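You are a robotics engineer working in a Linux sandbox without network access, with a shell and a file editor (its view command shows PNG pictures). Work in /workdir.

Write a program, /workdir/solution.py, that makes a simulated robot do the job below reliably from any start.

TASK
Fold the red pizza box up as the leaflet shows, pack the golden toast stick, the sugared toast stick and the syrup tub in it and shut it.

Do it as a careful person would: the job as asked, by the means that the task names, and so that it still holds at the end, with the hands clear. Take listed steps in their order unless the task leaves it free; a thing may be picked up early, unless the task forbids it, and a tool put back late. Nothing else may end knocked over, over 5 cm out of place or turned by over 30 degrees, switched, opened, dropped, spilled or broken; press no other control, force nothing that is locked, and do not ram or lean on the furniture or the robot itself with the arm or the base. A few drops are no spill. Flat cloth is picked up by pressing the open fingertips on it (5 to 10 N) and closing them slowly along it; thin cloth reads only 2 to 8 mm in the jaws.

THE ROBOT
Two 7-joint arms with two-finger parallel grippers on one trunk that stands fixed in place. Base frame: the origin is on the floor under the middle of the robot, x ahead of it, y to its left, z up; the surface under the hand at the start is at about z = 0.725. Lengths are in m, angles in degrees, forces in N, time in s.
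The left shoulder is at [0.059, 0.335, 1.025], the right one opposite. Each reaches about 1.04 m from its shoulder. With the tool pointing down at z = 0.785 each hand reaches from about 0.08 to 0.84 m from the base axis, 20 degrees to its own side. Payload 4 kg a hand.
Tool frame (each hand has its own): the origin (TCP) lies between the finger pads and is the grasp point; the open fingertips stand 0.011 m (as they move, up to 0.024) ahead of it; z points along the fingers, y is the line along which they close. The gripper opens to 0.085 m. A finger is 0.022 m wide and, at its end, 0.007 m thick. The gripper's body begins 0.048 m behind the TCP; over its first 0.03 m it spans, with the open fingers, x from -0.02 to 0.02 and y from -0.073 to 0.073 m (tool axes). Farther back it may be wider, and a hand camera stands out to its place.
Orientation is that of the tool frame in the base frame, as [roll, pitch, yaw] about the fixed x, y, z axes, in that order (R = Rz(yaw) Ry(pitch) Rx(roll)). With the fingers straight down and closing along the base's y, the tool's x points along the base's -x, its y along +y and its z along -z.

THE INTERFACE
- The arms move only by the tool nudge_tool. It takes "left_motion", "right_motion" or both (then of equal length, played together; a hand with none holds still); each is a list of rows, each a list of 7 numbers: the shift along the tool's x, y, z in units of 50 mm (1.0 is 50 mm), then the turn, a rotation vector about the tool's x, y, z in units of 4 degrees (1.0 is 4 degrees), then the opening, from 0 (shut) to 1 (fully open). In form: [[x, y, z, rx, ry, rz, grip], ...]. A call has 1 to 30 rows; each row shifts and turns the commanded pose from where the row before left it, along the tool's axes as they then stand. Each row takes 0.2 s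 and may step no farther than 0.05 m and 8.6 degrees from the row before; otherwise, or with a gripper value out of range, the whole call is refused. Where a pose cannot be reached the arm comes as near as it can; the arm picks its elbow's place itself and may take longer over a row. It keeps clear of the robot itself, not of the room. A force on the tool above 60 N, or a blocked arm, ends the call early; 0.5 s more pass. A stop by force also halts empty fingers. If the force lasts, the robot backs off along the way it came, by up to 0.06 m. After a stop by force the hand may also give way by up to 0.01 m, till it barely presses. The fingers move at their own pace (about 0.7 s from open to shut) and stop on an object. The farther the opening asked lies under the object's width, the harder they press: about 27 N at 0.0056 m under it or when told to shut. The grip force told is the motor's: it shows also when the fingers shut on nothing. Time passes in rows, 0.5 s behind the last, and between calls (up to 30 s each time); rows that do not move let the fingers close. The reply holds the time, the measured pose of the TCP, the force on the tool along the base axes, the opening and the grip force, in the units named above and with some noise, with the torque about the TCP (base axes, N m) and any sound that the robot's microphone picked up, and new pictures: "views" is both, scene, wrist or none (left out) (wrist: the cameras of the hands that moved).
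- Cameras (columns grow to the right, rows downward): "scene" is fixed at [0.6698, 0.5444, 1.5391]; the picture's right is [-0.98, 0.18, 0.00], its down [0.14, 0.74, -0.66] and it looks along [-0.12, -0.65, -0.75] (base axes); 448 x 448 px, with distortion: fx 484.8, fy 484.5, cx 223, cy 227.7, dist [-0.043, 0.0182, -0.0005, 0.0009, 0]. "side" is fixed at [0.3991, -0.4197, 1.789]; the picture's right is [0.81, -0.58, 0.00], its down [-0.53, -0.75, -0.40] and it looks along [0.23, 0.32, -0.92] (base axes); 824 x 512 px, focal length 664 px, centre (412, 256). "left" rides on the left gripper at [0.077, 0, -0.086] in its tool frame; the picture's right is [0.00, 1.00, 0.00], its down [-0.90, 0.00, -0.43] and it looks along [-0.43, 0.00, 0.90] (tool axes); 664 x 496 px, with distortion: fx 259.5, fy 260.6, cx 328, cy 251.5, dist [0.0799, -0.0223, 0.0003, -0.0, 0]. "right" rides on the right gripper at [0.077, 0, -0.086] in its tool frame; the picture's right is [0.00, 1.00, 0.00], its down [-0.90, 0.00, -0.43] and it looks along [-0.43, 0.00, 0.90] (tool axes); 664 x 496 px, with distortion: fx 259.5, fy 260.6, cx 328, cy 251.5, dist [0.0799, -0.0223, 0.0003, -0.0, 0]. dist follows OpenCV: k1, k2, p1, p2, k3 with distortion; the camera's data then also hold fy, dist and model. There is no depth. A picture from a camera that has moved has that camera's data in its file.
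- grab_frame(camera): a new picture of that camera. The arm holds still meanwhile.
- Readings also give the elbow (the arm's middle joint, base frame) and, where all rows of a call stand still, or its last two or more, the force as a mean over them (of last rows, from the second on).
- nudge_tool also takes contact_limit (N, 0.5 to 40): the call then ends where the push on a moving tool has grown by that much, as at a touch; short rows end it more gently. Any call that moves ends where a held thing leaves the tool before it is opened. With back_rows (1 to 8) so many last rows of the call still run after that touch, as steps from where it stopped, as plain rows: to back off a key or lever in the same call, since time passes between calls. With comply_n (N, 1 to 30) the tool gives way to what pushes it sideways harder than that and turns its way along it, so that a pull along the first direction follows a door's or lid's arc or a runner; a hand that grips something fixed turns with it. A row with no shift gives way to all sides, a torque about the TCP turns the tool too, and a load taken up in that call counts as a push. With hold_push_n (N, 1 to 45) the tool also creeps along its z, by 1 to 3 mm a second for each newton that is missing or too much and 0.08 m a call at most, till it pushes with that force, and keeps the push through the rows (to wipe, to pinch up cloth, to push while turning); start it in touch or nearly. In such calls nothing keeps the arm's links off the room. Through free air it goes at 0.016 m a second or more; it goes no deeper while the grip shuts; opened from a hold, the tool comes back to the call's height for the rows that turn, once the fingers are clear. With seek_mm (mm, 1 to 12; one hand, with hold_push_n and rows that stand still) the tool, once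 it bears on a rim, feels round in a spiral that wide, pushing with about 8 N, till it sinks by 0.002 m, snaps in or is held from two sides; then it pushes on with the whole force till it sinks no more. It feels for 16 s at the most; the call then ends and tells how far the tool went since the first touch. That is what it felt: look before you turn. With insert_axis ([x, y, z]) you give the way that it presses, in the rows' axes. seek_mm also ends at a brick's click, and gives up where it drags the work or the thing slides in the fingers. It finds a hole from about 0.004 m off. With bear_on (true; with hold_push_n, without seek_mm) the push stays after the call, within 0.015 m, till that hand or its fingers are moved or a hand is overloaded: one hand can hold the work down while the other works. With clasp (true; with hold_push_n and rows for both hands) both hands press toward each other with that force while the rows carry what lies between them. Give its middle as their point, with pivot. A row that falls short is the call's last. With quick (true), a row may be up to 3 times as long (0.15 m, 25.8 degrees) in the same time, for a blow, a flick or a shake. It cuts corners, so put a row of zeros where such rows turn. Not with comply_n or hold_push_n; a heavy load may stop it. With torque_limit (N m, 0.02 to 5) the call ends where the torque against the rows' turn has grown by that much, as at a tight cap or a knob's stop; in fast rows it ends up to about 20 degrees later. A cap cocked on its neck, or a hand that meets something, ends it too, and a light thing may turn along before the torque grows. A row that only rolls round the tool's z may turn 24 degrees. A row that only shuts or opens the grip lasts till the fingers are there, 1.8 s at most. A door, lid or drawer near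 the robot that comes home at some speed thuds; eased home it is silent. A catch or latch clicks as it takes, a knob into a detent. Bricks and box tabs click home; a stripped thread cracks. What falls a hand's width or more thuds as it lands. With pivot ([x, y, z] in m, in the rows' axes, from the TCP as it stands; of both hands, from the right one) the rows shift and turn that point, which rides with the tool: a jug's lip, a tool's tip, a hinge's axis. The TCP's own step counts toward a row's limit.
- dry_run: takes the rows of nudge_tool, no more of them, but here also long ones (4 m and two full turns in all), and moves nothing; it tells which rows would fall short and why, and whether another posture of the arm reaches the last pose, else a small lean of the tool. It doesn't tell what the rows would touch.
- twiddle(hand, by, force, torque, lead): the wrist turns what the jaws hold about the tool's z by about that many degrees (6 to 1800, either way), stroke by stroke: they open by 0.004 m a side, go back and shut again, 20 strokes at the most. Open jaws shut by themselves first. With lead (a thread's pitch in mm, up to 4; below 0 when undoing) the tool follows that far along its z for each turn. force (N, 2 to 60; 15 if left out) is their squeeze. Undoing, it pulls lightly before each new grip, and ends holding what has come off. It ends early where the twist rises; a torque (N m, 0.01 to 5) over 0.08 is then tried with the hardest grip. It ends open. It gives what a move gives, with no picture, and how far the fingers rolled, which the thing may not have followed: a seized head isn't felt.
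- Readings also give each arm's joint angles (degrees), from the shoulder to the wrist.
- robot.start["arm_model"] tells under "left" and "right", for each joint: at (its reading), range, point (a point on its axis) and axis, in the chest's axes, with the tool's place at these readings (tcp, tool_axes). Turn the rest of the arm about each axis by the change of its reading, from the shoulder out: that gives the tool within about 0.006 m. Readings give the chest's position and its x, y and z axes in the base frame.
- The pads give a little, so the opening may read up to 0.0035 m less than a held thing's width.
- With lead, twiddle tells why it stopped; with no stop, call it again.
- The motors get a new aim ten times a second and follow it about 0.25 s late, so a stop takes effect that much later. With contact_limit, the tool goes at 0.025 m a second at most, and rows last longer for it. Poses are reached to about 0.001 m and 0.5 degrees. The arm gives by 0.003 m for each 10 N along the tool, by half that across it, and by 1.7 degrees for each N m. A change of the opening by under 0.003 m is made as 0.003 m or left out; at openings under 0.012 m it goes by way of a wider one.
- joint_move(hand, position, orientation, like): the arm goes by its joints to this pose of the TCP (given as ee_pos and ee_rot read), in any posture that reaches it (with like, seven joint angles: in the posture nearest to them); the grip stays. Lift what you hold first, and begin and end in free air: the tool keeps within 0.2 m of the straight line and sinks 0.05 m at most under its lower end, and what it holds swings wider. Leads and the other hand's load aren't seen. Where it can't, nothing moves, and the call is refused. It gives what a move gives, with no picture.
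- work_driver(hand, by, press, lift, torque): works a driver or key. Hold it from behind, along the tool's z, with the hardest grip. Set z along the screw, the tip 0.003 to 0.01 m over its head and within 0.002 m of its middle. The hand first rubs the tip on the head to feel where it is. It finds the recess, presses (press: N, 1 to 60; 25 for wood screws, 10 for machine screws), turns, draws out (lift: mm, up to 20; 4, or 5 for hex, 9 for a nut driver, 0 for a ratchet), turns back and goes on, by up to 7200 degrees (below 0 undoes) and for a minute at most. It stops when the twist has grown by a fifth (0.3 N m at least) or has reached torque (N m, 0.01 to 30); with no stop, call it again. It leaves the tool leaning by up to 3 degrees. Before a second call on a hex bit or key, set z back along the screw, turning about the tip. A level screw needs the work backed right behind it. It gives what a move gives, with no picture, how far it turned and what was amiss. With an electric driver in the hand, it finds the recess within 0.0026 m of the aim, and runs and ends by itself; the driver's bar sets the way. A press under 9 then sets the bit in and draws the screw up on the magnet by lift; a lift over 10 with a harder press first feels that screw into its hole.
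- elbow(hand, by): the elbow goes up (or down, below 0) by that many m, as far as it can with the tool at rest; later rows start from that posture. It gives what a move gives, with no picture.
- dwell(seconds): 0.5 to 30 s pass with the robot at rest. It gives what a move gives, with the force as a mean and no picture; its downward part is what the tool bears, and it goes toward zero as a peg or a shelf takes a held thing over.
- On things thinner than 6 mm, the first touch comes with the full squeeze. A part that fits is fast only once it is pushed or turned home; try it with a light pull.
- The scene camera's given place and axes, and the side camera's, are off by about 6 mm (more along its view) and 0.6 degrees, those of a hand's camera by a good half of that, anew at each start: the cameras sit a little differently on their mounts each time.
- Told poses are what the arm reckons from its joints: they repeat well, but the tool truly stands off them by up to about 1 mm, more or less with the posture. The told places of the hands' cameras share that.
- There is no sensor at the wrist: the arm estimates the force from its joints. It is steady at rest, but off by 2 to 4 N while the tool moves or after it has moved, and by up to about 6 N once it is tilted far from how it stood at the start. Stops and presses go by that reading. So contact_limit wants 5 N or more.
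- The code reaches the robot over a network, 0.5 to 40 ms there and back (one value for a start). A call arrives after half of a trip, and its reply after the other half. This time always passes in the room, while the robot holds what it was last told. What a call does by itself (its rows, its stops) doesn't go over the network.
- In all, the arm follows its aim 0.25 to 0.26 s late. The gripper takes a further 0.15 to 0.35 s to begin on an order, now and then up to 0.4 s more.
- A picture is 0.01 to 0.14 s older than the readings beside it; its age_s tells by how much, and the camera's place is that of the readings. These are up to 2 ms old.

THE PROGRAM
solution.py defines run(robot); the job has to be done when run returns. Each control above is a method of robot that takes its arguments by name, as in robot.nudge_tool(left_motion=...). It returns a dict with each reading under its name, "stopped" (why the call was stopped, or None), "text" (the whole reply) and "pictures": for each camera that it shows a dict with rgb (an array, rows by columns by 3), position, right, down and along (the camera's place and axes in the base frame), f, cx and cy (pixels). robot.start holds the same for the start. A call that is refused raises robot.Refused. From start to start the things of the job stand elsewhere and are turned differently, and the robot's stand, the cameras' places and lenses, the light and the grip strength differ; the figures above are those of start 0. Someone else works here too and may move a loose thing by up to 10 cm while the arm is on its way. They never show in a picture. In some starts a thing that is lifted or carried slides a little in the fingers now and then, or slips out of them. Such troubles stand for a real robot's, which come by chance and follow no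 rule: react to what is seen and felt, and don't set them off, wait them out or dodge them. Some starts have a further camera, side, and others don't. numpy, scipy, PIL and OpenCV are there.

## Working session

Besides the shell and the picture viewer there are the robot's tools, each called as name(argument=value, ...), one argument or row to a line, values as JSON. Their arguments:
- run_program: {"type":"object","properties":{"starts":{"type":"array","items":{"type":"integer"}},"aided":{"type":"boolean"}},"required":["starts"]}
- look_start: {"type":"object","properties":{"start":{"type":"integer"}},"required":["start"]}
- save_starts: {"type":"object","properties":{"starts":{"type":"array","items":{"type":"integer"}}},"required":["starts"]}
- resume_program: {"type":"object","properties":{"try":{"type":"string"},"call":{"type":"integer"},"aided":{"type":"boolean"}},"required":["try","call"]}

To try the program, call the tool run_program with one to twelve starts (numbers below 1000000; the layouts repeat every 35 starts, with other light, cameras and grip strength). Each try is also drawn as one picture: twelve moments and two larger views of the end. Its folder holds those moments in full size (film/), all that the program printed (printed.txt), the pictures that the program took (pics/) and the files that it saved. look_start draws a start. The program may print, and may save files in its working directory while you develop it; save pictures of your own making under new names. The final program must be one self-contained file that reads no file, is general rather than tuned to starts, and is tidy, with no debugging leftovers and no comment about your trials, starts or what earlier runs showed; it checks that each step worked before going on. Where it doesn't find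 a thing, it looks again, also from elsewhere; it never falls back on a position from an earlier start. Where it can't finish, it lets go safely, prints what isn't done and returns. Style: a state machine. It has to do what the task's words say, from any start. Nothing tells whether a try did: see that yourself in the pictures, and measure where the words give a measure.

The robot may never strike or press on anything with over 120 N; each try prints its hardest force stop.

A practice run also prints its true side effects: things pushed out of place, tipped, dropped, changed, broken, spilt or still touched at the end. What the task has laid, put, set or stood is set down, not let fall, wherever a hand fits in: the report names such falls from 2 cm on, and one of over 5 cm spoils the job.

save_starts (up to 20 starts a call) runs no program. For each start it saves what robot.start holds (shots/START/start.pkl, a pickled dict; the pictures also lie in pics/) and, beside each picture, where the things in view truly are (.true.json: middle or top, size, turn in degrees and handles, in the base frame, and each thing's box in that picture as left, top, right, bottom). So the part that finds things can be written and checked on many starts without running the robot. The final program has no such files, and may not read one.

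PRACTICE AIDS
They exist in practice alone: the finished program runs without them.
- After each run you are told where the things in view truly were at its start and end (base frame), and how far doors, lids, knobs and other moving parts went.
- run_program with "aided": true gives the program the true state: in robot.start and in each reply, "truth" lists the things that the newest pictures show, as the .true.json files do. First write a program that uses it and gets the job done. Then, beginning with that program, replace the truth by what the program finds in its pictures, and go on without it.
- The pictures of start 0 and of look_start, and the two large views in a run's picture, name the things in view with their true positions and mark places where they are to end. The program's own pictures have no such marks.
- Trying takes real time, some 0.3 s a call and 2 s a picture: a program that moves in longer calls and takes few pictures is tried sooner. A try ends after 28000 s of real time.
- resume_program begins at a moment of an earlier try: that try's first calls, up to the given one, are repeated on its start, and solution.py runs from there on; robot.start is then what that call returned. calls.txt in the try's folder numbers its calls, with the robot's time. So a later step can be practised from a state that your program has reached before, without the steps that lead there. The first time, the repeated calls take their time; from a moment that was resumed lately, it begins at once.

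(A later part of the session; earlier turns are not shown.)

```bash
cd /workdir; ls; ls src dev runs | head -120; cat src/a_geom.py; cat src/b_card.py
```

```text
dev
pics
runs
shots
solution.py
src
start0
tmp
tools_list.py
dev:
cam.py
clear.py
e1.py
e10.py
e11.py
e12.py
e2.py
e3.py
e4.py
e5.py
e6.py
e7.py
e8.py
e9.py
fitk.py
gap.py
hand.py
kin.py
lib0.py
lib1.py
lib2.py
log.sh
mk.sh
off.py
ops.py
sheet.py
topdown.py

runs:
003_start0
004_start0
005_start24
006_start24
007_start24
008_start24
009_start24
010_start24
011_start24
012_start24
013_start24
014_start24
015_start24
016_start24
017_start26
018_start26
019_start26
020_start26
021_start26
022_start26
023_start26
024_start26
025_start26
026_start26
027_start26
028_start26
029_start26
030_start26
031_start26
032_start26
033_start26
034_start26
035_start26
036_start26
037_start26
038_start26
039_start26
040_start26

src:
a_geom.py
b_card.py
c_food.py
"""Fold the red pizza box, pack two toast sticks and a syrup tub in it, and shut it.

Lengths are in mm and angles in degrees. The box's own frame has its origin on the table under the middle
of the base, y toward the lid and z up. Card springs back, so free-standing panels are creased well past
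square. One hand pins the card while the other folds; the hand cameras check every step.
"""
import re

import cv2
import numpy as np
from scipy.spatial.transform import Rotation

HANDS = ('left', 'right')
OTHER = {'left': 'right', 'right': 'left'}
TABLE = 725.0


class Trouble(Exception):
    """A step cannot be carried through."""


# ---------------------------------------------------------------- geometry

def sind(a):
    return np.sin(np.radians(a))


def cosd(a):
    return np.cos(np.radians(a))


def wrap(a, middle=0):
    return (a - middle + 180) % 360 - 180 + middle


def heading(a):
    return np.array([cosd(a), sind(a), 0.0])


def bearing(v):
    return np.degrees(np.arctan2(v[1], v[0]))


def turn(rotvec):
    return Rotation.from_rotvec(np.array(rotvec, float), degrees=True).as_matrix()


def tip_ahead(width):
    """How far the fingertips stand ahead of the TCP at this opening."""
    return np.sqrt(57 ** 2 - (width / 2 - 6) ** 2) - 32.8


class Pose:
    """A hand's TCP, the bearing of its camera side, its lean from the vertical (a rotation vector) and its opening."""

    def __init__(self, p, bearing, lean, width):
        self.p, self.lean = np.array(p, float), np.array(lean, float)
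        self.bearing, self.width = float(bearing), float(width)
        self.R = turn(self.lean) @ turn((0, 0, self.bearing)) @ np.diag([1.0, -1.0, -1.0])

    @classmethod
    def from_axes(cls, p, R, width):
        axis = np.cross(R[:, 2], (0, 0, 1))
        size = np.linalg.norm(axis)
        lean = axis / max(size, 1e-9) * np.degrees(np.arctan2(size, -R[2, 2]))
        return cls(p, bearing(turn(-lean) @ R[:, 0]), lean, width)

    def toward(self, other, t):
        return Pose(self.p + (other.p - self.p) * t, self.bearing + (other.bearing - self.bearing) * t,
                    self.lean + (other.lean - self.lean) * t, other.width)

    def but(self, shift=(0, 0, 0), width=None):
        return Pose(self.p + shift, self.bearing, self.lean, self.width if width is None else width)

    def tip(self, at=(0, 0)):
        return self.p + self.R @ (at[0], at[1], tip_ahead(self.width))


class Frame:
    """A frame that lies on the table."""

    def __init__(self, x, y, yaw):
        self.origin, self.yaw, self.R = np.array([x, y, TABLE]), yaw, turn((0, 0, yaw))

    def out(self, p):
        return self.origin + np.asarray(p, float) @ self.R.T

    def into(self, p):
        return (np.asarray(p, float) - self.origin) @ self.R

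    def sub(self, x, y, yaw):
        return Frame(*self.out((x, y, 0))[:2], self.yaw + yaw)

    def pose(self, tip, camera, lean=0, toward=0, width=0, at=(0, 0)):
        """The pose that puts the fingertips (the point `at` in their plane) on `tip`."""
        pose = Pose((0, 0, 0), camera + self.yaw, lean * heading(toward + self.yaw + 90), width)
        return pose.but(self.out(tip) - pose.tip(at))


ROOM = Frame(0, 0, 0)


# ---------------------------------------------------------------- pictures

class View:
    """One picture and its camera. `mount` corrects the told place and axes, in the camera's own axes."""

    def __init__(self, name, picture, mount=np.zeros(6)):
        self.name, self.mount = name, mount
        self.rgb = np.asarray(picture['rgb'], np.float32)
        self.told_place = np.array(picture['position']) * 1000
        self.told_axes = Rotation.from_matrix([picture[k] for k in ('right', 'down', 'along')]).as_matrix()
        self.focal = np.array([picture['f'], picture.get('fy', picture['f'])])
        self.centre = np.array([picture['cx'], picture['cy']])
        self.dist = picture.get('dist', np.zeros(5))
        r, g, b = cv2.split(cv2.GaussianBlur(self.rgb, (0, 0), 0.7))
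        self.redness = (r + np.minimum(b, g + 12)) / 2 - g
        self.red_share = self.redness / (r + 8)
        self.warmth = r - b

    def camera(self):
        return self.told_place + self.mount[:3] @ self.told_axes, turn(self.mount[3:]) @ self.told_axes

    def project(self, points):
        place, axes = self.camera()
        c = (points - place) @ axes.T
        x, y = np.moveaxis(c[..., :2] / np.maximum(c[..., 2:], 1), -1, 0)
        k1, k2, p1, p2, k3 = self.dist
        rr = np.minimum(x * x + y * y, 2.6)
        k = 1 + rr * (k1 + rr * (k2 + rr * k3))
        bent = np.stack([x * k + 2 * p1 * x * y + p2 * (rr + 2 * x * x),
                         y * k + 2 * p2 * x * y + p1 * (rr + 2 * y * y)], -1)
        return bent * self.focal + self.centre

    def shows(self, pixels, border=3):
        return ((pixels >= border) & (pixels < np.array(self.rgb.shape[1::-1]) - border)).all(-1)

    @staticmethod
    def sample(image, pixels):
        return cv2.remap(image, np.clip(pixels, -9, 9999).astype(np.float32), None, cv2.INTER_LINEAR)


def table_grid(centre, half, cell, z):
    """Points of a square, level grid; rows run along y and columns along x."""
    steps = np.arange(-round(half / cell), round(half / cell) + 1) * cell
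    x, y = np.meshgrid(centre[0] + steps, centre[1] + steps)
    return np.dstack([x, y, np.full_like(x, z, float)])


def spun(image, angle):
    """A grid image turned about its middle, from x toward y."""
    middle = (image.shape[0] - 1) / 2
    return cv2.warpAffine(image, cv2.getRotationMatrix2D((middle, middle), -float(angle), 1), image.shape[:2])


def best_match(evidence, template, angles):
    """The highest correlation of the turned template with the evidence: (score, row, column, angle)."""
    found = []
    for angle in angles:
        score = cv2.filter2D(evidence, -1, spun(template, angle), borderType=cv2.BORDER_CONSTANT)
        row, column = np.unravel_index(score.argmax(), score.shape)
        found.append((score[row, column], row, column, angle))
    return max(found)


# ---------------------------------------------------------------- the card

CARD = 3.0
SIDES = {-1: 'left', 1: 'right'}
ENDS = {-1: 'front', 1: 'back'}


class Panel:
    """A convex piece of the flat blank. Its outline begins with the two ends of its crease."""

    def __init__(self, parent, outline):
        self.parent = parent
        corners = np.c_[np.array(outline, float), np.zeros(len(outline))]
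        runs = np.roll(corners, -1, 0) - corners
        lengths = np.linalg.norm(runs, axis=1)
        normals = np.cross(runs / lengths[:, None], (0, 0, 1))
        normals *= np.sign((corners[0] - corners.mean(0)) @ normals[0])
        self.hinge, self.axis = corners[0] + (0, 0, CARD / 2), np.cross((0, 0, 1), normals[0])
        self.planes = np.r_[[(0, 0, 1), (0, 0, -1)], normals]
        self.offsets = np.r_[CARD, 0, (corners * normals).sum(1)]
        self.red_planes = np.arange(len(self.planes)) < (3 if parent else 99)
        self.edges = np.concatenate([np.full(max(1, int(n / 5)), i) for i, n in enumerate(lengths)])
        shares = np.concatenate([(np.arange(n) + 1) / (n + 1) for n in np.bincount(self.edges)])
        self.rim = corners[self.edges] + shares[:, None] * runs[self.edges]
        self.rim_normals = normals[self.edges]


def cut_blank():
    def strip(parent, y0, x0, y1, x1):
        return Panel(parent, [(-x0, y0), (x0, y0), (x1, y1), (-x1, y1)])

    panels = {'base': strip(None, -81.5, 76.5, 81.5, 76.5),
              'front wall': strip('base', -81.5, 78.5, -133, 78.5),
              'wall top': strip('front wall', -133, 73.5, -140, 73.5),
              'inner wall': strip('wall top', -140, 73.5, -188, 71.5),
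              'back wall': strip('base', 81.5, 77, 133, 77),
              'lid': strip('back wall', 133, 71.5, 286, 71.5),
              'flap': strip('lid', 286, 67, 328, 56)}
    side = np.array([(76.5, -78.5), (76.5, 78.5), (127.5, 78.5), (127.5, -78.5)])
    ear = np.array([(79.5, 78.5), (125.7, 78.5), (125.7, 117), (116.3, 137.2), (79.5, 137.2)])
    wing = np.array([(71.5, 139), (71.5, 279), (115, 263), (115, 187), (106, 169), (96, 154.4), (85, 144)])
    tab = np.array([(25, -188), (59, -188), (57, -191), (27, -191)])
    for s, name in SIDES.items():
        panels[f'{name} tab'] = Panel('inner wall', tab * (s, 1))
        panels[f'{name} side'] = Panel('base', side * (s, 1))
        panels[f'{name} wing'] = Panel('lid', wing * (s, 1))
        for t, end in ENDS.items():
            panels[f'{name} {end} ear'] = Panel(f'{name} side', ear * (s, t))
    for panel in panels.values():
        if panel.parent:
            child = panel.hinge - (0, 0, CARD / 2)
            parent = panels[panel.parent]
            parent.red_planes |= np.abs(parent.planes @ child - parent.offsets) < 0.1
    return panels


PANELS = cut_blank()


class Card:
    """The box as it is believed to be: `state` holds its x, y and yaw and the fold of each panel."""

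    def __init__(self, x, y, yaw):
        self.state = {'x': x, 'y': y, 'yaw': yaw, **dict.fromkeys(PANELS, 0.0)}

    @property
    def frame(self):
        return Frame(self.state['x'], self.state['y'], self.state['yaw'])

    def put(self, frame):
        self.state.update(x=frame.origin[0], y=frame.origin[1], yaw=frame.yaw)

    def placed(self):
        """Each panel's turn and shift, from the flat blank to the room."""
        frame = self.frame
        places = {None: (frame.R, frame.origin)}
        for name, panel in PANELS.items():
            R, shift = places[panel.parent]
            fold = turn(panel.axis * self.state[name])
            places[name] = R @ fold, shift + R @ (panel.hinge - fold @ panel.hinge)
        return places

    def cast(self, eye, targets):
        """For the rays from the eye through the targets (depth 1): the depth of the first hit, and whether it is red."""
        depth, red = np.full(len(targets), np.inf), np.zeros(len(targets), bool)
        places = self.placed()
        for name, panel in PANELS.items():
            R, shift = places[name]
            rate = (targets - eye) @ R @ panel.planes.T
            t = (panel.offsets - panel.planes @ ((eye - shift) @ R)) / np.where(rate == 0, 1e-9, rate)
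            entries = np.where(rate < 0, t, -np.inf)
            enter = entries.max(1)
            hit = (enter < np.where(rate >= 0, t, np.inf).min(1)) & (enter < depth)
            depth[hit], red[hit] = enter[hit], panel.red_planes[entries.argmax(1)[hit]]
        return depth, red

    def borders(self, view):
        """The points at which this view should show a red face end: panel names, places on the blank, normals."""
        eye, places = view.camera()[0], self.placed()
        names, flat, points, normals = [], [], [], []
        for name, panel in PANELS.items():
            R, shift = places[name]
            rim = panel.rim + (0, 0, CARD * (((eye - shift) @ R)[2] > CARD / 2))
            rays = rim @ R.T + shift - eye
            outward = panel.rim_normals @ R.T
            across = np.cross(rays, np.cross(outward, R[:, 2]))
            across *= np.sign((across * outward).sum(1, keepdims=True))
            across /= np.linalg.norm(across, axis=1, keepdims=True) + 1e-9
            names += [name] * len(rim)
            flat.append(rim), points.append(rays + eye), normals.append(across)
        names, flat, points, normals = np.array(names), np.vstack(flat), np.vstack(points), np.vstack(normals)
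        pixel = np.linalg.norm(points - eye, axis=1, keepdims=True) / view.focal[0]
        depth, red = self.cast(eye, np.vstack([points + k * pixel * normals for k in (-0.3, -2.5, 0.7, 2.2)]))
        depth, red = depth.reshape(4, -1), red.reshape(4, -1)
        keep = red[0] & red[1] & ~red[2] & ~red[3] & (depth[0] > 0.985) & view.shows(view.project(points))
        return names[keep], flat[keep], normals[keep]

    def locate(self, names, flat):
        points, places = np.zeros_like(flat), self.placed()
        for name in set(names):
            points[names == name] = flat[names == name] @ places[name][0].T + places[name][1]
        return points

    def observe(self, view, reach):
        """Seek each border within `reach` pixels of where it should be."""
        names, flat, normals = self.borders(view)
        if not len(names):
            return None
        points = self.locate(names, flat)
        pixels = view.project(points)
        along = view.project(points + np.cross(points - view.camera()[0], normals) / 300) - pixels
        across = along[:, ::-1] * (1, -1) / np.linalg.norm(along, axis=1, keepdims=True)
        across *= np.sign((across * (view.project(points + normals) - pixels)).sum(1, keepdims=True))
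        steps = np.arange(-reach - 3, reach + 3.1, 0.5)
        lines = pixels[:, None] + steps[None, :, None] * across[:, None]
        redness, share = view.sample(view.redness, lines), view.sample(view.red_share, lines)
        inner, outer = slice(0, -12), slice(12, None)
        fall = np.maximum(redness[:, 4:-8] - redness[:, 8:-4], 0)
        real = (share[:, inner] > 0.15) & (redness[:, 9:-3] < 0.62 * redness[:, inner]) & view.shows(lines[:, outer], 0)
        offsets = steps[6:-6]
        best = (fall * real * np.exp(-(offsets / (reach + 1)) ** 2)).argmax(1)
        near = np.abs(offsets - offsets[best][:, None]) <= 1.01
        weight = near * fall ** 2 + 1e-9
        offset = (weight * offsets).sum(1) / weight.sum(1)
        hidden = view.sample(view.warmth, lines[:, [len(steps) // 2 - 5, len(steps) // 2 + 6]]).min(1) < 9
        return {'names': names, 'flat': flat, 'across': across, 'seen': pixels + offset[:, None] * across,
                'found': real[np.arange(len(best)), best], 'offset': offset, 'hidden': hidden}

    def fit(self, views, folds=(), mounts=(), reaches=(20, 12, 7, 4, 3, 2)):
        """Fit the box's place, the named folds and the given camera mounts to the red borders in the views."""
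        slots = [(self.state, key, 30) for key in ('x', 'y', 'yaw', *folds)]
        slots += [(mount, i, 4 if i < 3 else 0.4) for mount in mounts for i in range(6)]
        prior = np.array([store[key] if store is self.state else 0 for store, key, _ in slots])
        stiffness = 1 / np.array([spread for _, _, spread in slots]) ** 2
        for reach in reaches:
            sightings = [(view, seen) for view in views if (seen := self.observe(view, reach))]
            if not sightings:
                return

            def misses():
                return np.concatenate([((s['seen'] - view.project(self.locate(s['names'], s['flat']))) * s['across'])
                                       .sum(1)[s['found']] for view, s in sightings])

            miss, slopes = misses(), []
            for store, key, _ in slots:
                store[key] += 0.05
                slopes.append((miss - misses()) / 0.05)
                store[key] -= 0.05
            slopes, step = np.array(slopes).T, np.zeros(len(slots))
            pull = stiffness * (prior - [store[key] for store, key, _ in slots])
            for scale in (0.6, 0.4, 0.25, 0.25):
                weighted = slopes.T / (1 + ((miss - slopes @ step) / (scale * reach)) ** 2) ** 2
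                step = np.linalg.solve(weighted @ slopes + np.diag(stiffness), weighted @ miss + pull)
            for (store, key, _), change in zip(slots, step):
                store[key] += change

    def agreement(self, view, panels=None, reach=2):
        """How many borders (of these panels) the view bears out, and how many it should show."""
        seen = self.observe(view, reach)
        if seen is None:
            return 0, 0
        chosen = np.isin(seen['names'], panels or list(PANELS))
        return (chosen & seen['found']).sum(), (chosen & (seen['found'] | ~seen['hidden'])).sum()

    def search(self, views, centre, half, turns):
        """Match the box's outline, as folded, anywhere near `centre` and at any of these yaws."""
        cell, frame = 5, self.frame
        grid = table_grid(centre, half + 340, cell, TABLE + CARD)
        evidence = np.zeros(grid.shape[:2], np.float32)
        for view in views:
            pixels = view.project(grid)
            warm = view.shows(pixels) & (view.sample(view.warmth, pixels) > 20)
            evidence += warm * np.clip((view.sample(view.red_share, pixels) - 0.13) / 0.08, -1, 1)
        own = frame.out(table_grid((0, 0), 360, cell, CARD))
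        red = np.isfinite(self.cast(views[0].camera()[0], own.reshape(-1, 3))[0]).reshape(own.shape[:2]).astype(np.float32)
        template = 2 * red - cv2.dilate(red, np.ones((11, 11)))
        score, row, column, yaw = best_match(evidence, template, turns)
        self.state.update(x=grid[row, column, 0], y=grid[row, column, 1], yaw=float(yaw))
        return score / red.sum()
```

```bash
cd /workdir; cat src/c_food.py; cat dev/off.py
```

```text
# ---------------------------------------------------------------- the food

SLATE = 8.0


class Food:
    """A thing to pack. It stands out from slate, wood and red card by its `tint`, a weighting of log R, G and B."""

    def __init__(self, name, size, tint, seen_at, grip, berth, push=0):
        self.name, (self.length, self.width, self.height) = name, size
        self.tint, self.seen_at = np.float32(tint), seen_at
        self.grip, self.berth, self.push = grip, berth, push
        self.round = self.length == self.width
        self.frame, self.floor = None, SLATE

    def beyond(self, grid):
        """How far each point of a grid in the thing's own frame lies outside its outline."""
        x, y = np.abs(grid[..., 0]), np.abs(grid[..., 1])
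        return np.hypot(x, y) - self.width / 2 if self.round else np.maximum(x - self.length / 2, y - self.width / 2)

    def find(self, view, centre, half):
        """Seek the thing within `half` of `centre`: a patch of its shape with more of its tint than all four sides."""
        logs = np.log(cv2.GaussianBlur(view.rgb, (0, 0), 0.8) + 8)
        tint = logs @ self.tint
        grid = table_grid(centre, half + self.length / 2 + 12, 2, TABLE + self.floor + self.seen_at)
        pixels = view.project(grid)
        evidence = np.where(view.shows(pixels), view.sample(tint, pixels), tint.max())
        own = table_grid((0, 0), self.length / 2 + 16, 2, 0)
        x, y, gap = own[..., 0] / self.length, own[..., 1] / self.width, self.beyond(own)
        ring = (gap > 4) & (gap < 11)
        masks = [gap < -2] + [ring & (side > np.abs(other)) for side, other in ((x, y), (-x, y), (y, x), (-y, x))]
        masks = [(mask / mask.sum()).astype(np.float32) for mask in masks]
        found = []
        for yaw in [0] if self.round else range(0, 180, 5):
            inside, *sides = (cv2.filter2D(evidence, -1, spun(mask, yaw)) for mask in masks)
            spread = np.sqrt(np.maximum(cv2.filter2D(evidence ** 2, -1, spun(masks[0], yaw)) - inside ** 2, 0))
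            contrast = inside - np.max(sides, 0) - spread
            contrast[np.abs(grid[..., :2] - centre[:2]).max(-1) > half] = -1
            row, column = np.unravel_index(contrast.argmax(), contrast.shape)
            found.append((contrast[row, column], row, column, yaw))
        self.contrast, row, column, yaw = max(found)
        if self.contrast < 0.12:
            return False
        self.frame = Frame(*grid[row, column, :2], yaw)
        self.centre_on(view, tint)
        self.feel_floor(view, logs)
        return True

    def centre_on(self, view, tint):
        own = table_grid((0, 0), self.length / 2 + 12, 1, self.floor + self.seen_at)
        gap = self.beyond(own)
        for _ in range(3):
            values = view.sample(tint, view.project(self.frame.out(own)))
            level = 0.6 * np.median(values[gap < -3]) + 0.4 * np.median(values[(gap > 4) & (gap < 11)])
            m = cv2.moments(((values > level) & (gap < 5)).astype(np.uint8))
            if m['m00']:
                twist = 0 if self.round else np.degrees(np.arctan2(2 * m['mu11'], m['mu20'] - m['mu02'])) / 2
                self.frame = self.frame.sub(*(own[0, 0, :2] + np.array([m['m10'], m['m01']]) / m['m00']), twist)

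    def feel_floor(self, view, logs):
        """Tell from the colour round the thing whether it lies on red card, on the slate or on the table."""
        own = table_grid((0, 0), self.length / 2 + 14, 2, self.floor)
        pixels = view.project(self.frame.out(own))
        ring = (self.beyond(own) > 6) & (self.beyond(own) < 14)
        warmth = logs[..., 0] - logs[..., 2]
        wood = np.median(warmth[(warmth > 0.25) & (view.red_share < 0.1)])
        if np.median(view.sample(view.red_share, pixels)[ring]) > 0.15:
            self.floor = CARD
        else:
            self.floor = SLATE if np.median(view.sample(warmth, pixels)[ring]) < wood - 0.18 else 0.0


def order_of_food():
    """The food in packing order, each with its gentle grip and its berth along the box's x."""
    return [Food('golden toast stick', (94, 27, 20), (0, 1, -1), 12, grip=24, berth=-28),
            Food('sugared toast stick', (94, 27, 20), (0, 0, 1), 19, grip=24, berth=14, push=-19),
            Food('syrup tub', (46, 46, 28), (0, 0, 1), 28, grip=41, berth=37)]


import sys,glob,json,pickle,time,os
src=''.join(open(f).read() for f in sorted(glob.glob('/workdir/src/*.py')))
exec(compile(src,'solution','exec'))
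np.set_printoptions(precision=2,suppress=True,linewidth=170)
def truth(s):
    T={}
    for f in glob.glob(f'/workdir/shots/{s}/pics/*.true.json'):
        for t in json.load(open(f))['things']: T[t['name']]=t
    return T
def shot(s): return pickle.load(open(f'/workdir/shots/{s}/start.pkl','rb'))
def pic(path):
    p=json.load(open(path+'.json')); p['rgb']=cv2.imread(path+'.png')[...,::-1]; return p
def draw(card,view,k=2,reach=2):
    im=cv2.resize(view.rgb[...,::-1].astype(np.uint8),None,fx=k,fy=k,interpolation=cv2.INTER_CUBIC)
    s=card.observe(view,reach)
    if s:
        px=view.project(card.locate(s['names'],s['flat']))
        for p,f,h in zip(px,s['found'],s['hidden']):
            cv2.circle(im,tuple(((p+.5)*k*16-8).astype(int)),int(12*k),(0,255,0) if f else (255,255,0) if h else (255,0,0),-1,cv2.LINE_AA,4)
    return im
```

```bash
cd /workdir; cat dev/lib2.py; cat dev/gap.py
```

```text
import re, numpy as np, cv2, pickle, time
from scipy.spatial.transform import Rotation as Rot

def rpy(v): return Rot.from_euler('xyz', v, degrees=True).as_matrix()
def Rz(a): return Rot.from_euler('z', a, degrees=True).as_matrix()
def Ry(a): return Rot.from_euler('y', a, degrees=True).as_matrix()
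def Rx(a): return Rot.from_euler('x', a, degrees=True).as_matrix()
def sind(a): return np.sin(np.radians(a))
def cosd(a): return np.cos(np.radians(a))
def wrap(a, mid=0): return (a - mid + 180) % 360 - 180 + mid
DOWN = np.diag([-1., 1., -1.])
np.set_printoptions(precision=4, suppress=True, linewidth=160)
HANDS = ('left', 'right')
MID = {'left': 330., 'right': 30.}
TABLE = 725.

def tipz(g):
    return 24.2 - 57 + np.sqrt(57**2 - (g*42.5 - 6)**2)

class Pose:
    """TCP place (mm, base frame), camera azimuth, lean (rotation vector, degrees) and opening."""
    def __init__(s, p, az, lean, g):
        s.p, s.az, s.lean, s.g = np.array(p, float), float(az), np.array(lean, float), float(g)
        s.R = Rot.from_rotvec(s.lean, degrees=True).as_matrix() @ Rz(s.az - 180) @ DOWN
    @staticmethod
    def of(p, R, g, mid):
        u = -R[:, 2]; ax = np.cross([0, 0, 1], u); n = np.linalg.norm(ax)
        lean = ax/max(n, 1e-9)*np.degrees(np.arctan2(n, u[2]))
        x = Rot.from_rotvec(-lean, degrees=True).apply(R[:, 0])
        return Pose(p, wrap(np.degrees(np.arctan2(x[1], x[0])), mid), lean, g)
    def mix(s, o, t):
        return Pose(s.p + (o.p - s.p)*t, s.az + (o.az - s.az)*t, s.lean + (o.lean - s.lean)*t, o.g)
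    def but(s, dp=(0, 0, 0), g=None):
        return Pose(s.p + dp, s.az, s.lean, s.g if g is None else g)

class Frame:
    def __init__(s, x, y, yaw):
        s.o = np.array([x, y, TABLE]); s.yaw = yaw; s.R = Rz(yaw)
    def out(s, p): return s.o + np.asarray(p, float) @ s.R.T
    def into(s, p): return (np.asarray(p, float) - s.o) @ s.R
    def sub(s, x, y, az):
        p = s.out((x, y, 0)); return Frame(p[0], p[1], s.yaw + az)
    def pose(s, tip, cam, lean=0, toward=0, g=0, at=(0, 0, 0)):
        t = toward + s.yaw
        q = Pose((0, 0, 0), cam + s.yaw, lean*np.array([-sind(t), cosd(t), 0]), g)
        q.p = s.out(tip) - q.R @ (np.array(at, float) + [0, 0, tipz(g)])
        return q
WORLD = Frame(0, 0, 0)

class Abort(Exception): pass
def run(robot):
    try: main(robot)
    except Abort: print('ABORT')
    except Exception:
        import traceback; print(traceback.format_exc())

class Bot:
    def __init__(s, robot):
        s.r = robot
        s.last = robot.start
        s.cmd = {h: s.measured(h, float(np.clip(s.last[h+'_gripper_width']/0.085, 0, 1))) for h in HANDS}
        s.aim = dict(s.cmd)
        s.F = WORLD
        s.T = {}; s.n = 0
        s.note()
    def note(s):
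        for t in s.last.get('truth') or []: s.T[t['name'].replace('red pizza box', 'box')] = t
    def true_frame(s):
        t = s.T['box']; s.F = Frame(t['centre'][0]*1000, t['centre'][1]*1000, t['yaw'] % 360); return s.F
    def measured(s, h, g=None):
        return Pose.of(np.array(s.last[h+'_ee_pos'])*1000, rpy(s.last[h+'_ee_rot']), s.cmd[h].g if g is None else g, MID[h])
    def tip(s, h, at=(0, 0, 0)):
        q = s.measured(h)
        return s.F.into(q.p + q.R @ (np.array(at, float) + [0, 0, tipz(q.g)]))
    def force(s, h): return np.array(s.last[h+'_force']) @ s.F.R
    def go(s, left=None, right=None, step=45, turn=8, views=None, quiet=False, **kw):
        moved = [h for h, w in (('left', left), ('right', right)) if w]
        W = [w or [s.cmd[h]] for h, w in zip(HANDS, (left, right))]
        todo = [[Pose(t.p, wrap(t.az, MID[h]), t.lean, t.g) for h, t in ((h, w[min(k, len(w)-1)]) for h, w in zip(HANDS, W))]
                for k in range(max(map(len, W)))]
        goal = todo[-1]
        while todo:
            path = [[s.aim[h] for h in HANDS]]
            for tg in todo:
                cur = path[-1]
                m = max(max(np.linalg.norm(t.p - a.p)/step, np.hypot(np.linalg.norm(t.lean - a.lean), t.az - a.az)/turn*1.05) for a, t in zip(cur, tg))
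                m = max(1, int(np.ceil(m - 1e-6)))
                path += [[a.mix(t, (i+1)/m) for a, t in zip(cur, tg)] for i in range(m)]
            n = min(30, len(path)-1)
            gp = min((gap(*path[i]) for i in sorted({*range(1, n+1, 3), n})), key=lambda v: v[0])
            if gp[0] < 18: print('   GAP', s.n+1, *gp)
            rows = {h+'_motion': [[float(x) for x in (*(a[j].R.T @ (c[j].p - a[j].p)/50), *(Rot.from_matrix(a[j].R.T @ c[j].R).as_rotvec(degrees=True)/4), c[j].g)]
                                  for a, c in zip(path[:n], path[1:])] for j, h in enumerate(HANDS)}
            if views and n == len(path)-1: rows['views'] = views
            s.last = s.r.nudge_tool(**rows, **kw); s.n += 1
            s.check()
            s.aim = dict(zip(HANDS, path[n])); todo = path[n+1:]
            if s.last['stopped']:
                k = int(re.search(r'row (\d+)', s.last['text']).group(1))
                s.aim = {h: s.measured(h, q.g) for h, q in zip(HANDS, path[min(k, n)])}
                if 'left the tool' in s.last['stopped']: todo = path[min(k, n):]
                else:
                    goal = [s.aim[h] if h in moved else s.cmd[h] for h in HANDS]; break
        s.note()
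        s.cmd = dict(zip(HANDS, goal))
        if not quiet:
            for h in moved: s.show(h, s.cmd[h])
        return s.last
    def show(s, h, t):
        q = s.measured(h)
        print(f'[{s.n}]', h[0], 'tip', s.tip(h).round(1), 'err', ((q.p-t.p)@s.F.R).round(1), round(np.degrees(Rot.from_matrix(q.R.T@t.R).magnitude()),1), 'F', s.force(h).round(1), 'w', round(s.last[h+'_gripper_width']*1000, 1), 'q', np.round(s.last[h+'_joint angles']).astype(int).tolist())
    def check(s):
        extra = [l for l in s.last['text'].split('\n') if l and not l.startswith(('t:', 'left_', 'right_', 'chest', 'left joints', 'right joints', 'hardest', 'stops so'))]
        extra = [l for l in extra if 'as much as was asked' not in l]
        if extra: print('   !!', extra)
        if 'out of reach' in s.last['text'] or 'leant' in s.last['text'] or 'blocked' in s.last['text']:
            print(s.last['left_joint angles'], s.last['right_joint angles']); raise Abort()
    def snap(s, cam, name=None):
        r = s.r.grab_frame(camera=cam); s.n += 1
        p = r['pictures'][cam]
        for t in r.get('truth') or []: s.T[t['name'].replace('red pizza box', 'box')] = t
        if r.get('truth'): s.last['truth'] = r['truth']
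        if name: pickle.dump((p, r.get('truth'), {k: v for k, v in s.last.items() if k not in ('pictures', 'truth')}), open(name+'.pkl', 'wb'))
        return p
    def state(s, tag='', only=None):
        out = []
        for t in s.last.get('truth') or []:
            n = t['name'].replace('red pizza box', '').strip()
            if 'now' in t: out.append(f"{''.join(w[0] for w in n.split()).upper()}={t['now']:.0f}")
            if n == '': out.insert(0, f"box {t['centre']} {t['yaw']} tilt {t['tilt']}")
        if only: out = [o for o in out if o.startswith('box') or o.split('=')[0] in only.split()]
        print('   ', tag, ' '.join(out))

_log = open('log.txt', 'w')
def print(*a):
    _log.write(' '.join(str(x) for x in a)+'\n'); _log.flush()
import itertools
from scipy.spatial import cKDTree
def boxes(g):
    w=g*42.5; t=tipz(g); k=63+10*g
    B=[(-11,11,w,w+7,t-12,t),(-11,11,w,w+14,t-40,t-12),(-19,19,w+3,w+24,t-55,t-36),(-19,19,10,(w+24+k)/2,-45,t-50),(-19,19,10,k,-72,-42)]
    B+= [(a,b,-d,-c,e,f) for a,b,c,d,e,f in B]
    B+=[(-20,20,-38,38,-80,-48),(-40,40,-40,40,-260,-80),(-50,50,-50,50,-350,-260),(-60,-35,-23,23,-125,-85),(60,100,-20,20,-118,-82),(35,85,-46,46,-165,-128)]
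    return B
def cloud(g,step=6):
    P=[]
    for a,b,c,d,e,f in boxes(g):
        ax=[np.linspace(u,v,max(2,int((v-u)/step)+2)) for u,v in((a,b),(c,d),(e,f))]
        G=np.array(list(itertools.product(*ax)))
        on=(G[:,0]==a)|(G[:,0]==b)|(G[:,1]==c)|(G[:,1]==d)|(G[:,2]==e)|(G[:,2]==f)
        G=G[on]
        if (a,b,c,d) in((-40,40,-40,40),(-50,50,-50,50)): G[:,:2]*=(b/np.maximum(np.hypot(G[:,0],G[:,1]),b))[:,None]
        P.append(G)
    return np.vstack(P)

_C = {}
def _cl(g):
    g = round(g*10)/10
    if g not in _C: P = cloud(g, 7); _C[g] = (P, cKDTree(P))
    return _C[g]
def gap(a, b):
    if np.linalg.norm(a.p - b.p) > 330: return 99, None, None
    A, T = _cl(a.g); B, _ = _cl(b.g)
    d, i = T.query((B @ b.R.T + b.p - a.p) @ a.R, distance_upper_bound=60); j = d.argmin()
    return (round(d[j]), A[i[j]].round(), B[j].round()) if np.isfinite(d[j]) else (60, None, None)
```

```bash
cd /workdir; cat dev/ops.py; cat dev/e10.py
```

```text
def ang(b, n):
    for t in b.last.get('truth') or []:
        if t['name'] == 'red pizza box ' + n: return t['now']
OTHER = {'left': 'right', 'right': 'left'}

def edge(H, r, z, lean=0):
    """Shut fingers, camera outward, their inward side at r from the hinge."""
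    return H.pose((r, 0, z), 0, lean, 0, 0, (-11, 0, 0))

def push_of(b, h, H): return (np.array(b.last[h+'_force']) @ H.R)[0]

def pry(b, h, H, w, top=50, tag=None):
    o = OTHER[h]; rest = b.cmd[o]
    P = lambda r, z: edge(H, r, z)
    b.go(**{h: [P(w+8, z) for z in (30, 8, 4, 1, -1.5)]}, quiet=True)
    r = w - 12
    brace = rest.but(H.R[:, 0]*np.clip(0.75*(9 + push_of(b, o, H)), 0, 12))
    for _ in range(3):
        b.go(**{h: [P(r, -1)], o: [brace]}, step=5)
        f = push_of(b, h, H)
        if f > 13.5: break
        r -= (15.5 - f)*0.9
    shift = H.into(b.F.out(b.tip(h, (-11, 0, 0))))[0] + 2 - w
    H = H.sub(shift, 0, 0); r -= shift
    print('    shift', round(shift, 1), 'r', round(r, 1))
    b.go(**{h: [P(r*cosd(a), r*sind(a)) for a in np.linspace(0, top, 9)]}); b.state('pried', tag)
    t = H.into(b.F.out(b.tip(h, (-11, 0, 0))))
    shift = t[0] - np.sqrt((w-2)**2 - t[2]**2); print('    shift', round(shift, 1))
    H = H.sub(shift, 0, 0)
    b.go(**{h: [P(w+7, r*sind(top)-4)], o: [rest]}, step=10, quiet=True); b.state('sprung', tag)
    return H

def overfold(b, h, H, w, A, tag=None, dbg=False):
    P = lambda r, z: edge(H, r, z)
    def arc(a):
        if a <= 90: return P((w-5)*cosd(a)+1.5*sind(a), w*sind(a)-13)
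        return edge(H, (w-13)*cosd(a)+1.5*sind(a), 1.5+(w-13)*sind(a)-1.5*cosd(a), np.interp(a, [100, 150], [0, 8]))
    b.go(**{h: [P(w+5, 3), P(w-3, 3)]}, step=20, quiet=True)
    b.go(**{h: [arc(a) for a in np.linspace(20, A, 14)]}); b.state(A, tag)
    b.r.dwell(seconds=4)
    b.go(**{h: [b.cmd[h]]}); b.state('waited', tag)
    b.go(**{h: [arc(a) for a in np.linspace(A, 85, 5)]+[P(12, w-12), P(14, 80)]}, quiet=True); b.state('released', tag)

def ear(b, h, s, t, cam=180, E=155, lean=0, toward=0):
    F = b.F
    P = lambda x, y, z: F.pose((x*s, y*t, z), cam, lean, toward)
    def at(e, z=14, r=42):
        d = np.array([-sind(e), cosd(e)]); n = np.array([cosd(e), sind(e)])
        return P(*(np.array([79, 78.5]) + r*d + (1.5 + 11*abs(n[0]) + 6.5*abs(n[1]))*n), z)
    b.go(**{h: [P(118, 80, 85), P(118, 80, 14)]}, quiet=True)
    b.go(**{h: [at(e, r=35) for e in (-45, -30)]+[at(e) for e in np.arange(-15, E+1, 10)]}); b.state('ear', 'LS RS LFE RFE LBE RBE')
    b.r.dwell(seconds=3)
    b.go(**{h: [at(e) for e in np.arange(E, 69, -15)]+[at(60), at(60, 85)]}, quiet=True); b.state('released', 'LS RS LFE RFE LBE RBE')

def hold(b, h, x, y, cam, lean, toward, z=-13, g=0):
    b.go(**{h: [b.F.pose((x, y, k), cam, lean, toward, g) for k in (75, 16, 11, 7, 3, -3, z)]})

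def up(b, h, dz=80):
    b.go(**{h: [b.cmd[h].but((0, 0, 12)), b.cmd[h].but((0, 0, dz))]}, quiet=True)

def side(b, s, dbg=False):
    F = b.F
    H = F.sub(76.5*s, 5, 90-90*s)
    b.go(left=[F.pose((0, -170, 110), -90, 30, -90)], quiet=True)
    b.go(right=[edge(H, 59, 90)], quiet=True)
    hold(b, 'left', -45*s, -10, -90, 30, -90)
    tag = 'LS LFE LBE' if s < 0 else 'RS RFE RBE'
    H = pry(b, 'right', H, 51, tag=tag)
    H = b.true_frame().sub(76.5*s, 5, 90-90*s)
    overfold(b, 'right', H, 51, 152, tag, dbg=dbg)
    up(b, 'left')

def carry(b, goal, s=-1):
    F = b.F
    P = lambda F, z, g: F.pose((80*s, 15, z), -90, g=g)
    b.go(right=[P(F, 80, 0.6), P(F, 25, 0.6), P(F, 25, 0), P(F, 25, 0)]); b.state('gripped', 'LS')
    b.go(right=[P(goal, 25, 0)], step=25, turn=5); b.state('carried', 'LS')
    b.go(right=[P(goal, 25, 0.6), P(goal, 25, 0.6), P(goal, 90, 0.6)]); b.state('let go', 'LS')

FT = 'FW WT IW LS RS LFE RFE'
def raise_front(b, dbg=False):
    F = b.F
    H = F.sub(0, -137, -90)
    b.go(left=[edge(H, 59, 90)], quiet=True)
    hold(b, 'right', 0, 30, 90, 20, 90, -10)
    H = pry(b, 'left', H, 51, top=60, tag=FT)
    H = F.sub(0, -81.5, -90)
    P = lambda r, z: edge(H, r, z)
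    b.go(left=[P(113, 3), P(103, 3)], step=20, quiet=True)
    def arc(a): return P(np.interp(a, [10, 70, 105], [99, 98, 90])*cosd(a), np.interp(a, [10, 70, 105], [104, 102, 100])*sind(a)-12)
    if dbg:
        for a in np.arange(15, 106, 15): b.go(left=[arc(a-7.5), arc(a)]); b.state(a, FT)
    else: b.go(left=[arc(a) for a in np.arange(7.5, 106, 7.5)]); b.state('up', FT)
    b.go(left=[arc(90), arc(75), P(70, 90), P(75, 130)], quiet=True); b.state('released', FT)

def roll(b, goal, x=42):
    F = b.F; g = 0.5
    def inner(y, z, lean, g=g, side=0): return F.pose((x, y, z), 0, np.hypot(lean, side), np.degrees(np.arctan2(-lean, side)), g, (0, -g*42.5, 0))
    def on(f, u, r=36):
        a = np.array([f, f+u/4, f+u]); l = np.array([51.5, 7, r])
        return -81.5 - l@cosd(a) - 1.5*sind(a[2]), 1.5 + l@sind(a) - 1.5*cosd(a[2])
    b.go(left=[inner(-185, 130, 20), inner(-185, 70, 20)], quiet=True)
    path = [inner(*on(f, u), 20) for f, u in ((45, 35), (60, 35), (75, 35), (90, 40), (92, 55), (92, 70), (92, 85))]
    b.go(left=path); b.state('over', FT)
    for y, z, lean in ((-42, 51, 18), (-45, 41, 15), (-50, 32, 11), (-57, 25, 6), (-65, 20, 2)):
        w = (y + 84)/cosd(lean)
        b.go(left=[inner(y, z, lean, w/85, 15*(1-lean/18))]*2); b.state('', FT)
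    P = lambda z, g: F.pose((x, -78, z), 0, 15, 0, g)
    b.go(left=[P(17, 0)]*6); b.state('pinched', FT)
    Q = lambda z, y=-76: F.pose((-52, y, z), 90, 22, 160)
    up(b, 'right', 70)
    b.go(right=[Q(80, 0), Q(80), Q(66)], step=30)
    z = 58; clicks = 0
    def act(tag, **kw):
        nonlocal clicks
        b.go(**kw); b.state(tag, FT); clicks += b.last['text'].count('click')
    for want in (20, 34, 40, 45):
        f = b.force('right')[2]
        if clicks >= 2: break
        z -= max(0, want-f)*0.5 if z < 58 else 12
        act(z, right=[Q(z)], step=4)
        if want > 30 and clicks < 2:
            act('drag', left=[P(k, 0) for k in (13, 9, 5, 1, -3)])
            if clicks < 2: act('ease', left=[P(17, .16)]*3)
            if clicks < 2: act('pinch', left=[P(17, 0)]*3)
    b.go(left=[P(17, 0)]*3)
    b.go(right=[Q(70), Q(100, 30)]); b.state('lifted', FT)
    if clicks < 2: raise Abort()
    F = goal; b.go(left=[P(18, 0)], step=25, turn=5); b.state('carried', FT)
    b.go(left=[P(18, .4)]*3+[P(100, .4)]); b.state('free', FT)

def wing(b, s, A=168):
    F = b.F
    H = F.sub(71.5*s, 205, 90-90*s)
    cam = 90+90*s; to = -90 if s > 0 else -65
    b.go(left=[F.pose((0, 60, 130), cam, 30, to)], quiet=True)
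    b.go(right=[edge(H, 52, 110)], quiet=True)
    hold(b, 'left', -40*s, 192, cam, 30, to, -20)
    tag = 'LLW RLW L BW LF'
    H = pry(b, 'right', H, 43.5, tag=tag)
    H = b.true_frame().sub(71.5*s, 205, 90-90*s)
    overfold(b, 'right', H, 43.5, A, tag)
    up(b, 'left')

def flap(b, A=100):
    F = b.F
    H = F.sub(0, 286, 90)
    b.go(left=[F.pose((0, 100, 130), 180, 30, -75)], quiet=True)
    b.go(right=[edge(H, 52, 110)], quiet=True)
    hold(b, 'left', 0, 170, 180, 30, -75, -20)
    tag = 'LLW RLW L BW LF'
    H = pry(b, 'right', H, 42, tag=tag)
    H = b.true_frame().sub(0, 286, 90)
    overfold(b, 'right', H, 42, A, tag)
    up(b, 'left')


LT = 'BW L LF LLW RLW WT'
def raise_back(b):
    F = b.F
    def P(a, g=0, dz=0): return F.pose((70, 81.5+165*cosd(a)-16*sind(a), 1.5+165*sind(a)+16*cosd(a)+dz), 90, g=g, lean=np.interp(a, [0, 90], [0, 10]), toward=0)
    b.go(left=[F.pose((-20, -10, 130), 180, 25, -110)], right=[P(0, .4, 80)], quiet=True)
    hold(b, 'left', -20, -10, 180, 25, -110, -8)
    b.go(right=[P(0, .4)]+[P(0)]*4); b.state('gripped', LT)
    for a in ((5, 10), (15, 20), (30, 40), (50, 60, 70), (80, 88, 92)):
        b.go(right=[P(k) for k in a], step=25); b.state(a[-1], LT)
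    b.r.dwell(seconds=4)
    b.go(right=[P(k) for k in (80, 70, 60, 52)]); b.state('back', LT)
    b.go(right=[P(52, .4)]*3+[P(52, .4, 80)]); b.state('released', LT)
    up(b, 'left', 120)

def shut(b):
    F = b.F; lam = 32
    U = lambda y, z, l=lam: F.pose((0, y, z), 180, l, 90, 1, (0, -46, 0))
    S = lambda y, z, l: F.pose((0, y, z), -90, l, -90, 0, (-11, 0, 0))
    def behind(a):
        l = np.interp(a, [45, 90], [8, lam]); u = max(a, 90-l)
        return U(81.5+207*cosd(a)-22*cosd(u)+5, 207*sind(a)-22*sind(u), l)
    b.go(left=[S(-95, 110, 35), S(-95, 42, 35), S(-84, 42, 35)], right=[U(300, 220, 8), U(300, 80, 8)], step=30); b.state('ready', LT)
    for aa in ((28, 35, 45), (55, 65, 75), (85, 92)):
        b.go(right=[behind(a) for a in aa], step=25); b.state(aa[-1], LT)
    def on(e, r, l=lam): return U(81.5-r*cosd(e)+np.interp(e, [30, 90], [2, 8])*sind(e), 53+r*sind(e)+2*cosd(e), l)
    for e, r in ((85, 100), (75, 72), (62, 66), (50, 67), (42, 68), (34, 69), (27, 70), (20, 71)):
        b.go(right=[on(e, r)], step=12); b.state(e, LT)
    b.go(left=[S(-115, 45, 35), S(-112, 66, 0)], step=25); b.state('front', LT)
    for y, z in ((-98, 66), (-90, 62), (-82, 59), (-74, 58), (-68, 58)):
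        b.go(left=[S(y, z, 0)]); b.state(y, LT)
    for e in (15, 10, 6):
        b.go(right=[on(e, 76, lam-(20-e)*.8)]); b.state(e, LT)
    b.go(left=[S(-110, 62, 0)]); b.state('away', LT)
    for e in (0, -5):
        b.go(right=[on(e, 76, 18)]); b.state(e, LT)
    b.r.dwell(seconds=4)
    b.go(right=[b.cmd['right'].but(F.R @ (0, 10, 30)), b.cmd['right'].but(F.R @ (0, 30, 130))], step=10); b.state('free', LT)
    b.r.dwell(seconds=10)
    b.snap('right'); b.state()
def main(robot):
    b = Bot(robot); F = b.true_frame(); b.state()
    b.go(left=[F.pose((0,-250,220), -90)], right=[F.pose((-100,30,200), -90, g=.5)])
    b.snap('right')
    side(b, -1)
    b.true_frame()
    b.go(left=[F.pose((0,-150,150), -90, 30, -90)], quiet=True)
    carry(b, Frame(510, -180, 180))
    b.true_frame(); b.snap('right')
    side(b, 1)
    F = b.true_frame()
    b.go(left=[F.pose((0, -30, 90), -90, 30, -90)], right=[F.pose((120, 122, 100), 180)], quiet=True)
    hold(b, 'left', 0, -30, -90, 30, -90, -4)
    ear(b, 'right', 1, 1); ear(b, 'right', -1, 1)
    b.snap('right')
    up(b, 'left', 100)
    F = b.true_frame()
    b.go(left=[F.pose((0, -160, 130), -90, 10, -90), F.pose((120, -122, 100), 180)], right=[F.pose((0, 100, 120), 90, 20, 90)], quiet=True)
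    hold(b, 'right', 0, 30, 90, 20, 90, -4)
    ear(b, 'left', 1, -1); nudge(b, 'left', 1); ear(b, 'left', -1, -1, lean=12, toward=-70); nudge(b, 'left', -1, lean=12, toward=-90)
    b.snap('left'); b.state()
    up(b, 'right', 100)
    b.true_frame()
    raise_front(b)
    b.true_frame()
    print('ROLL')
    roll(b, True)
    b.snap('left'); b.state()
    up(b, 'right', 100)
```

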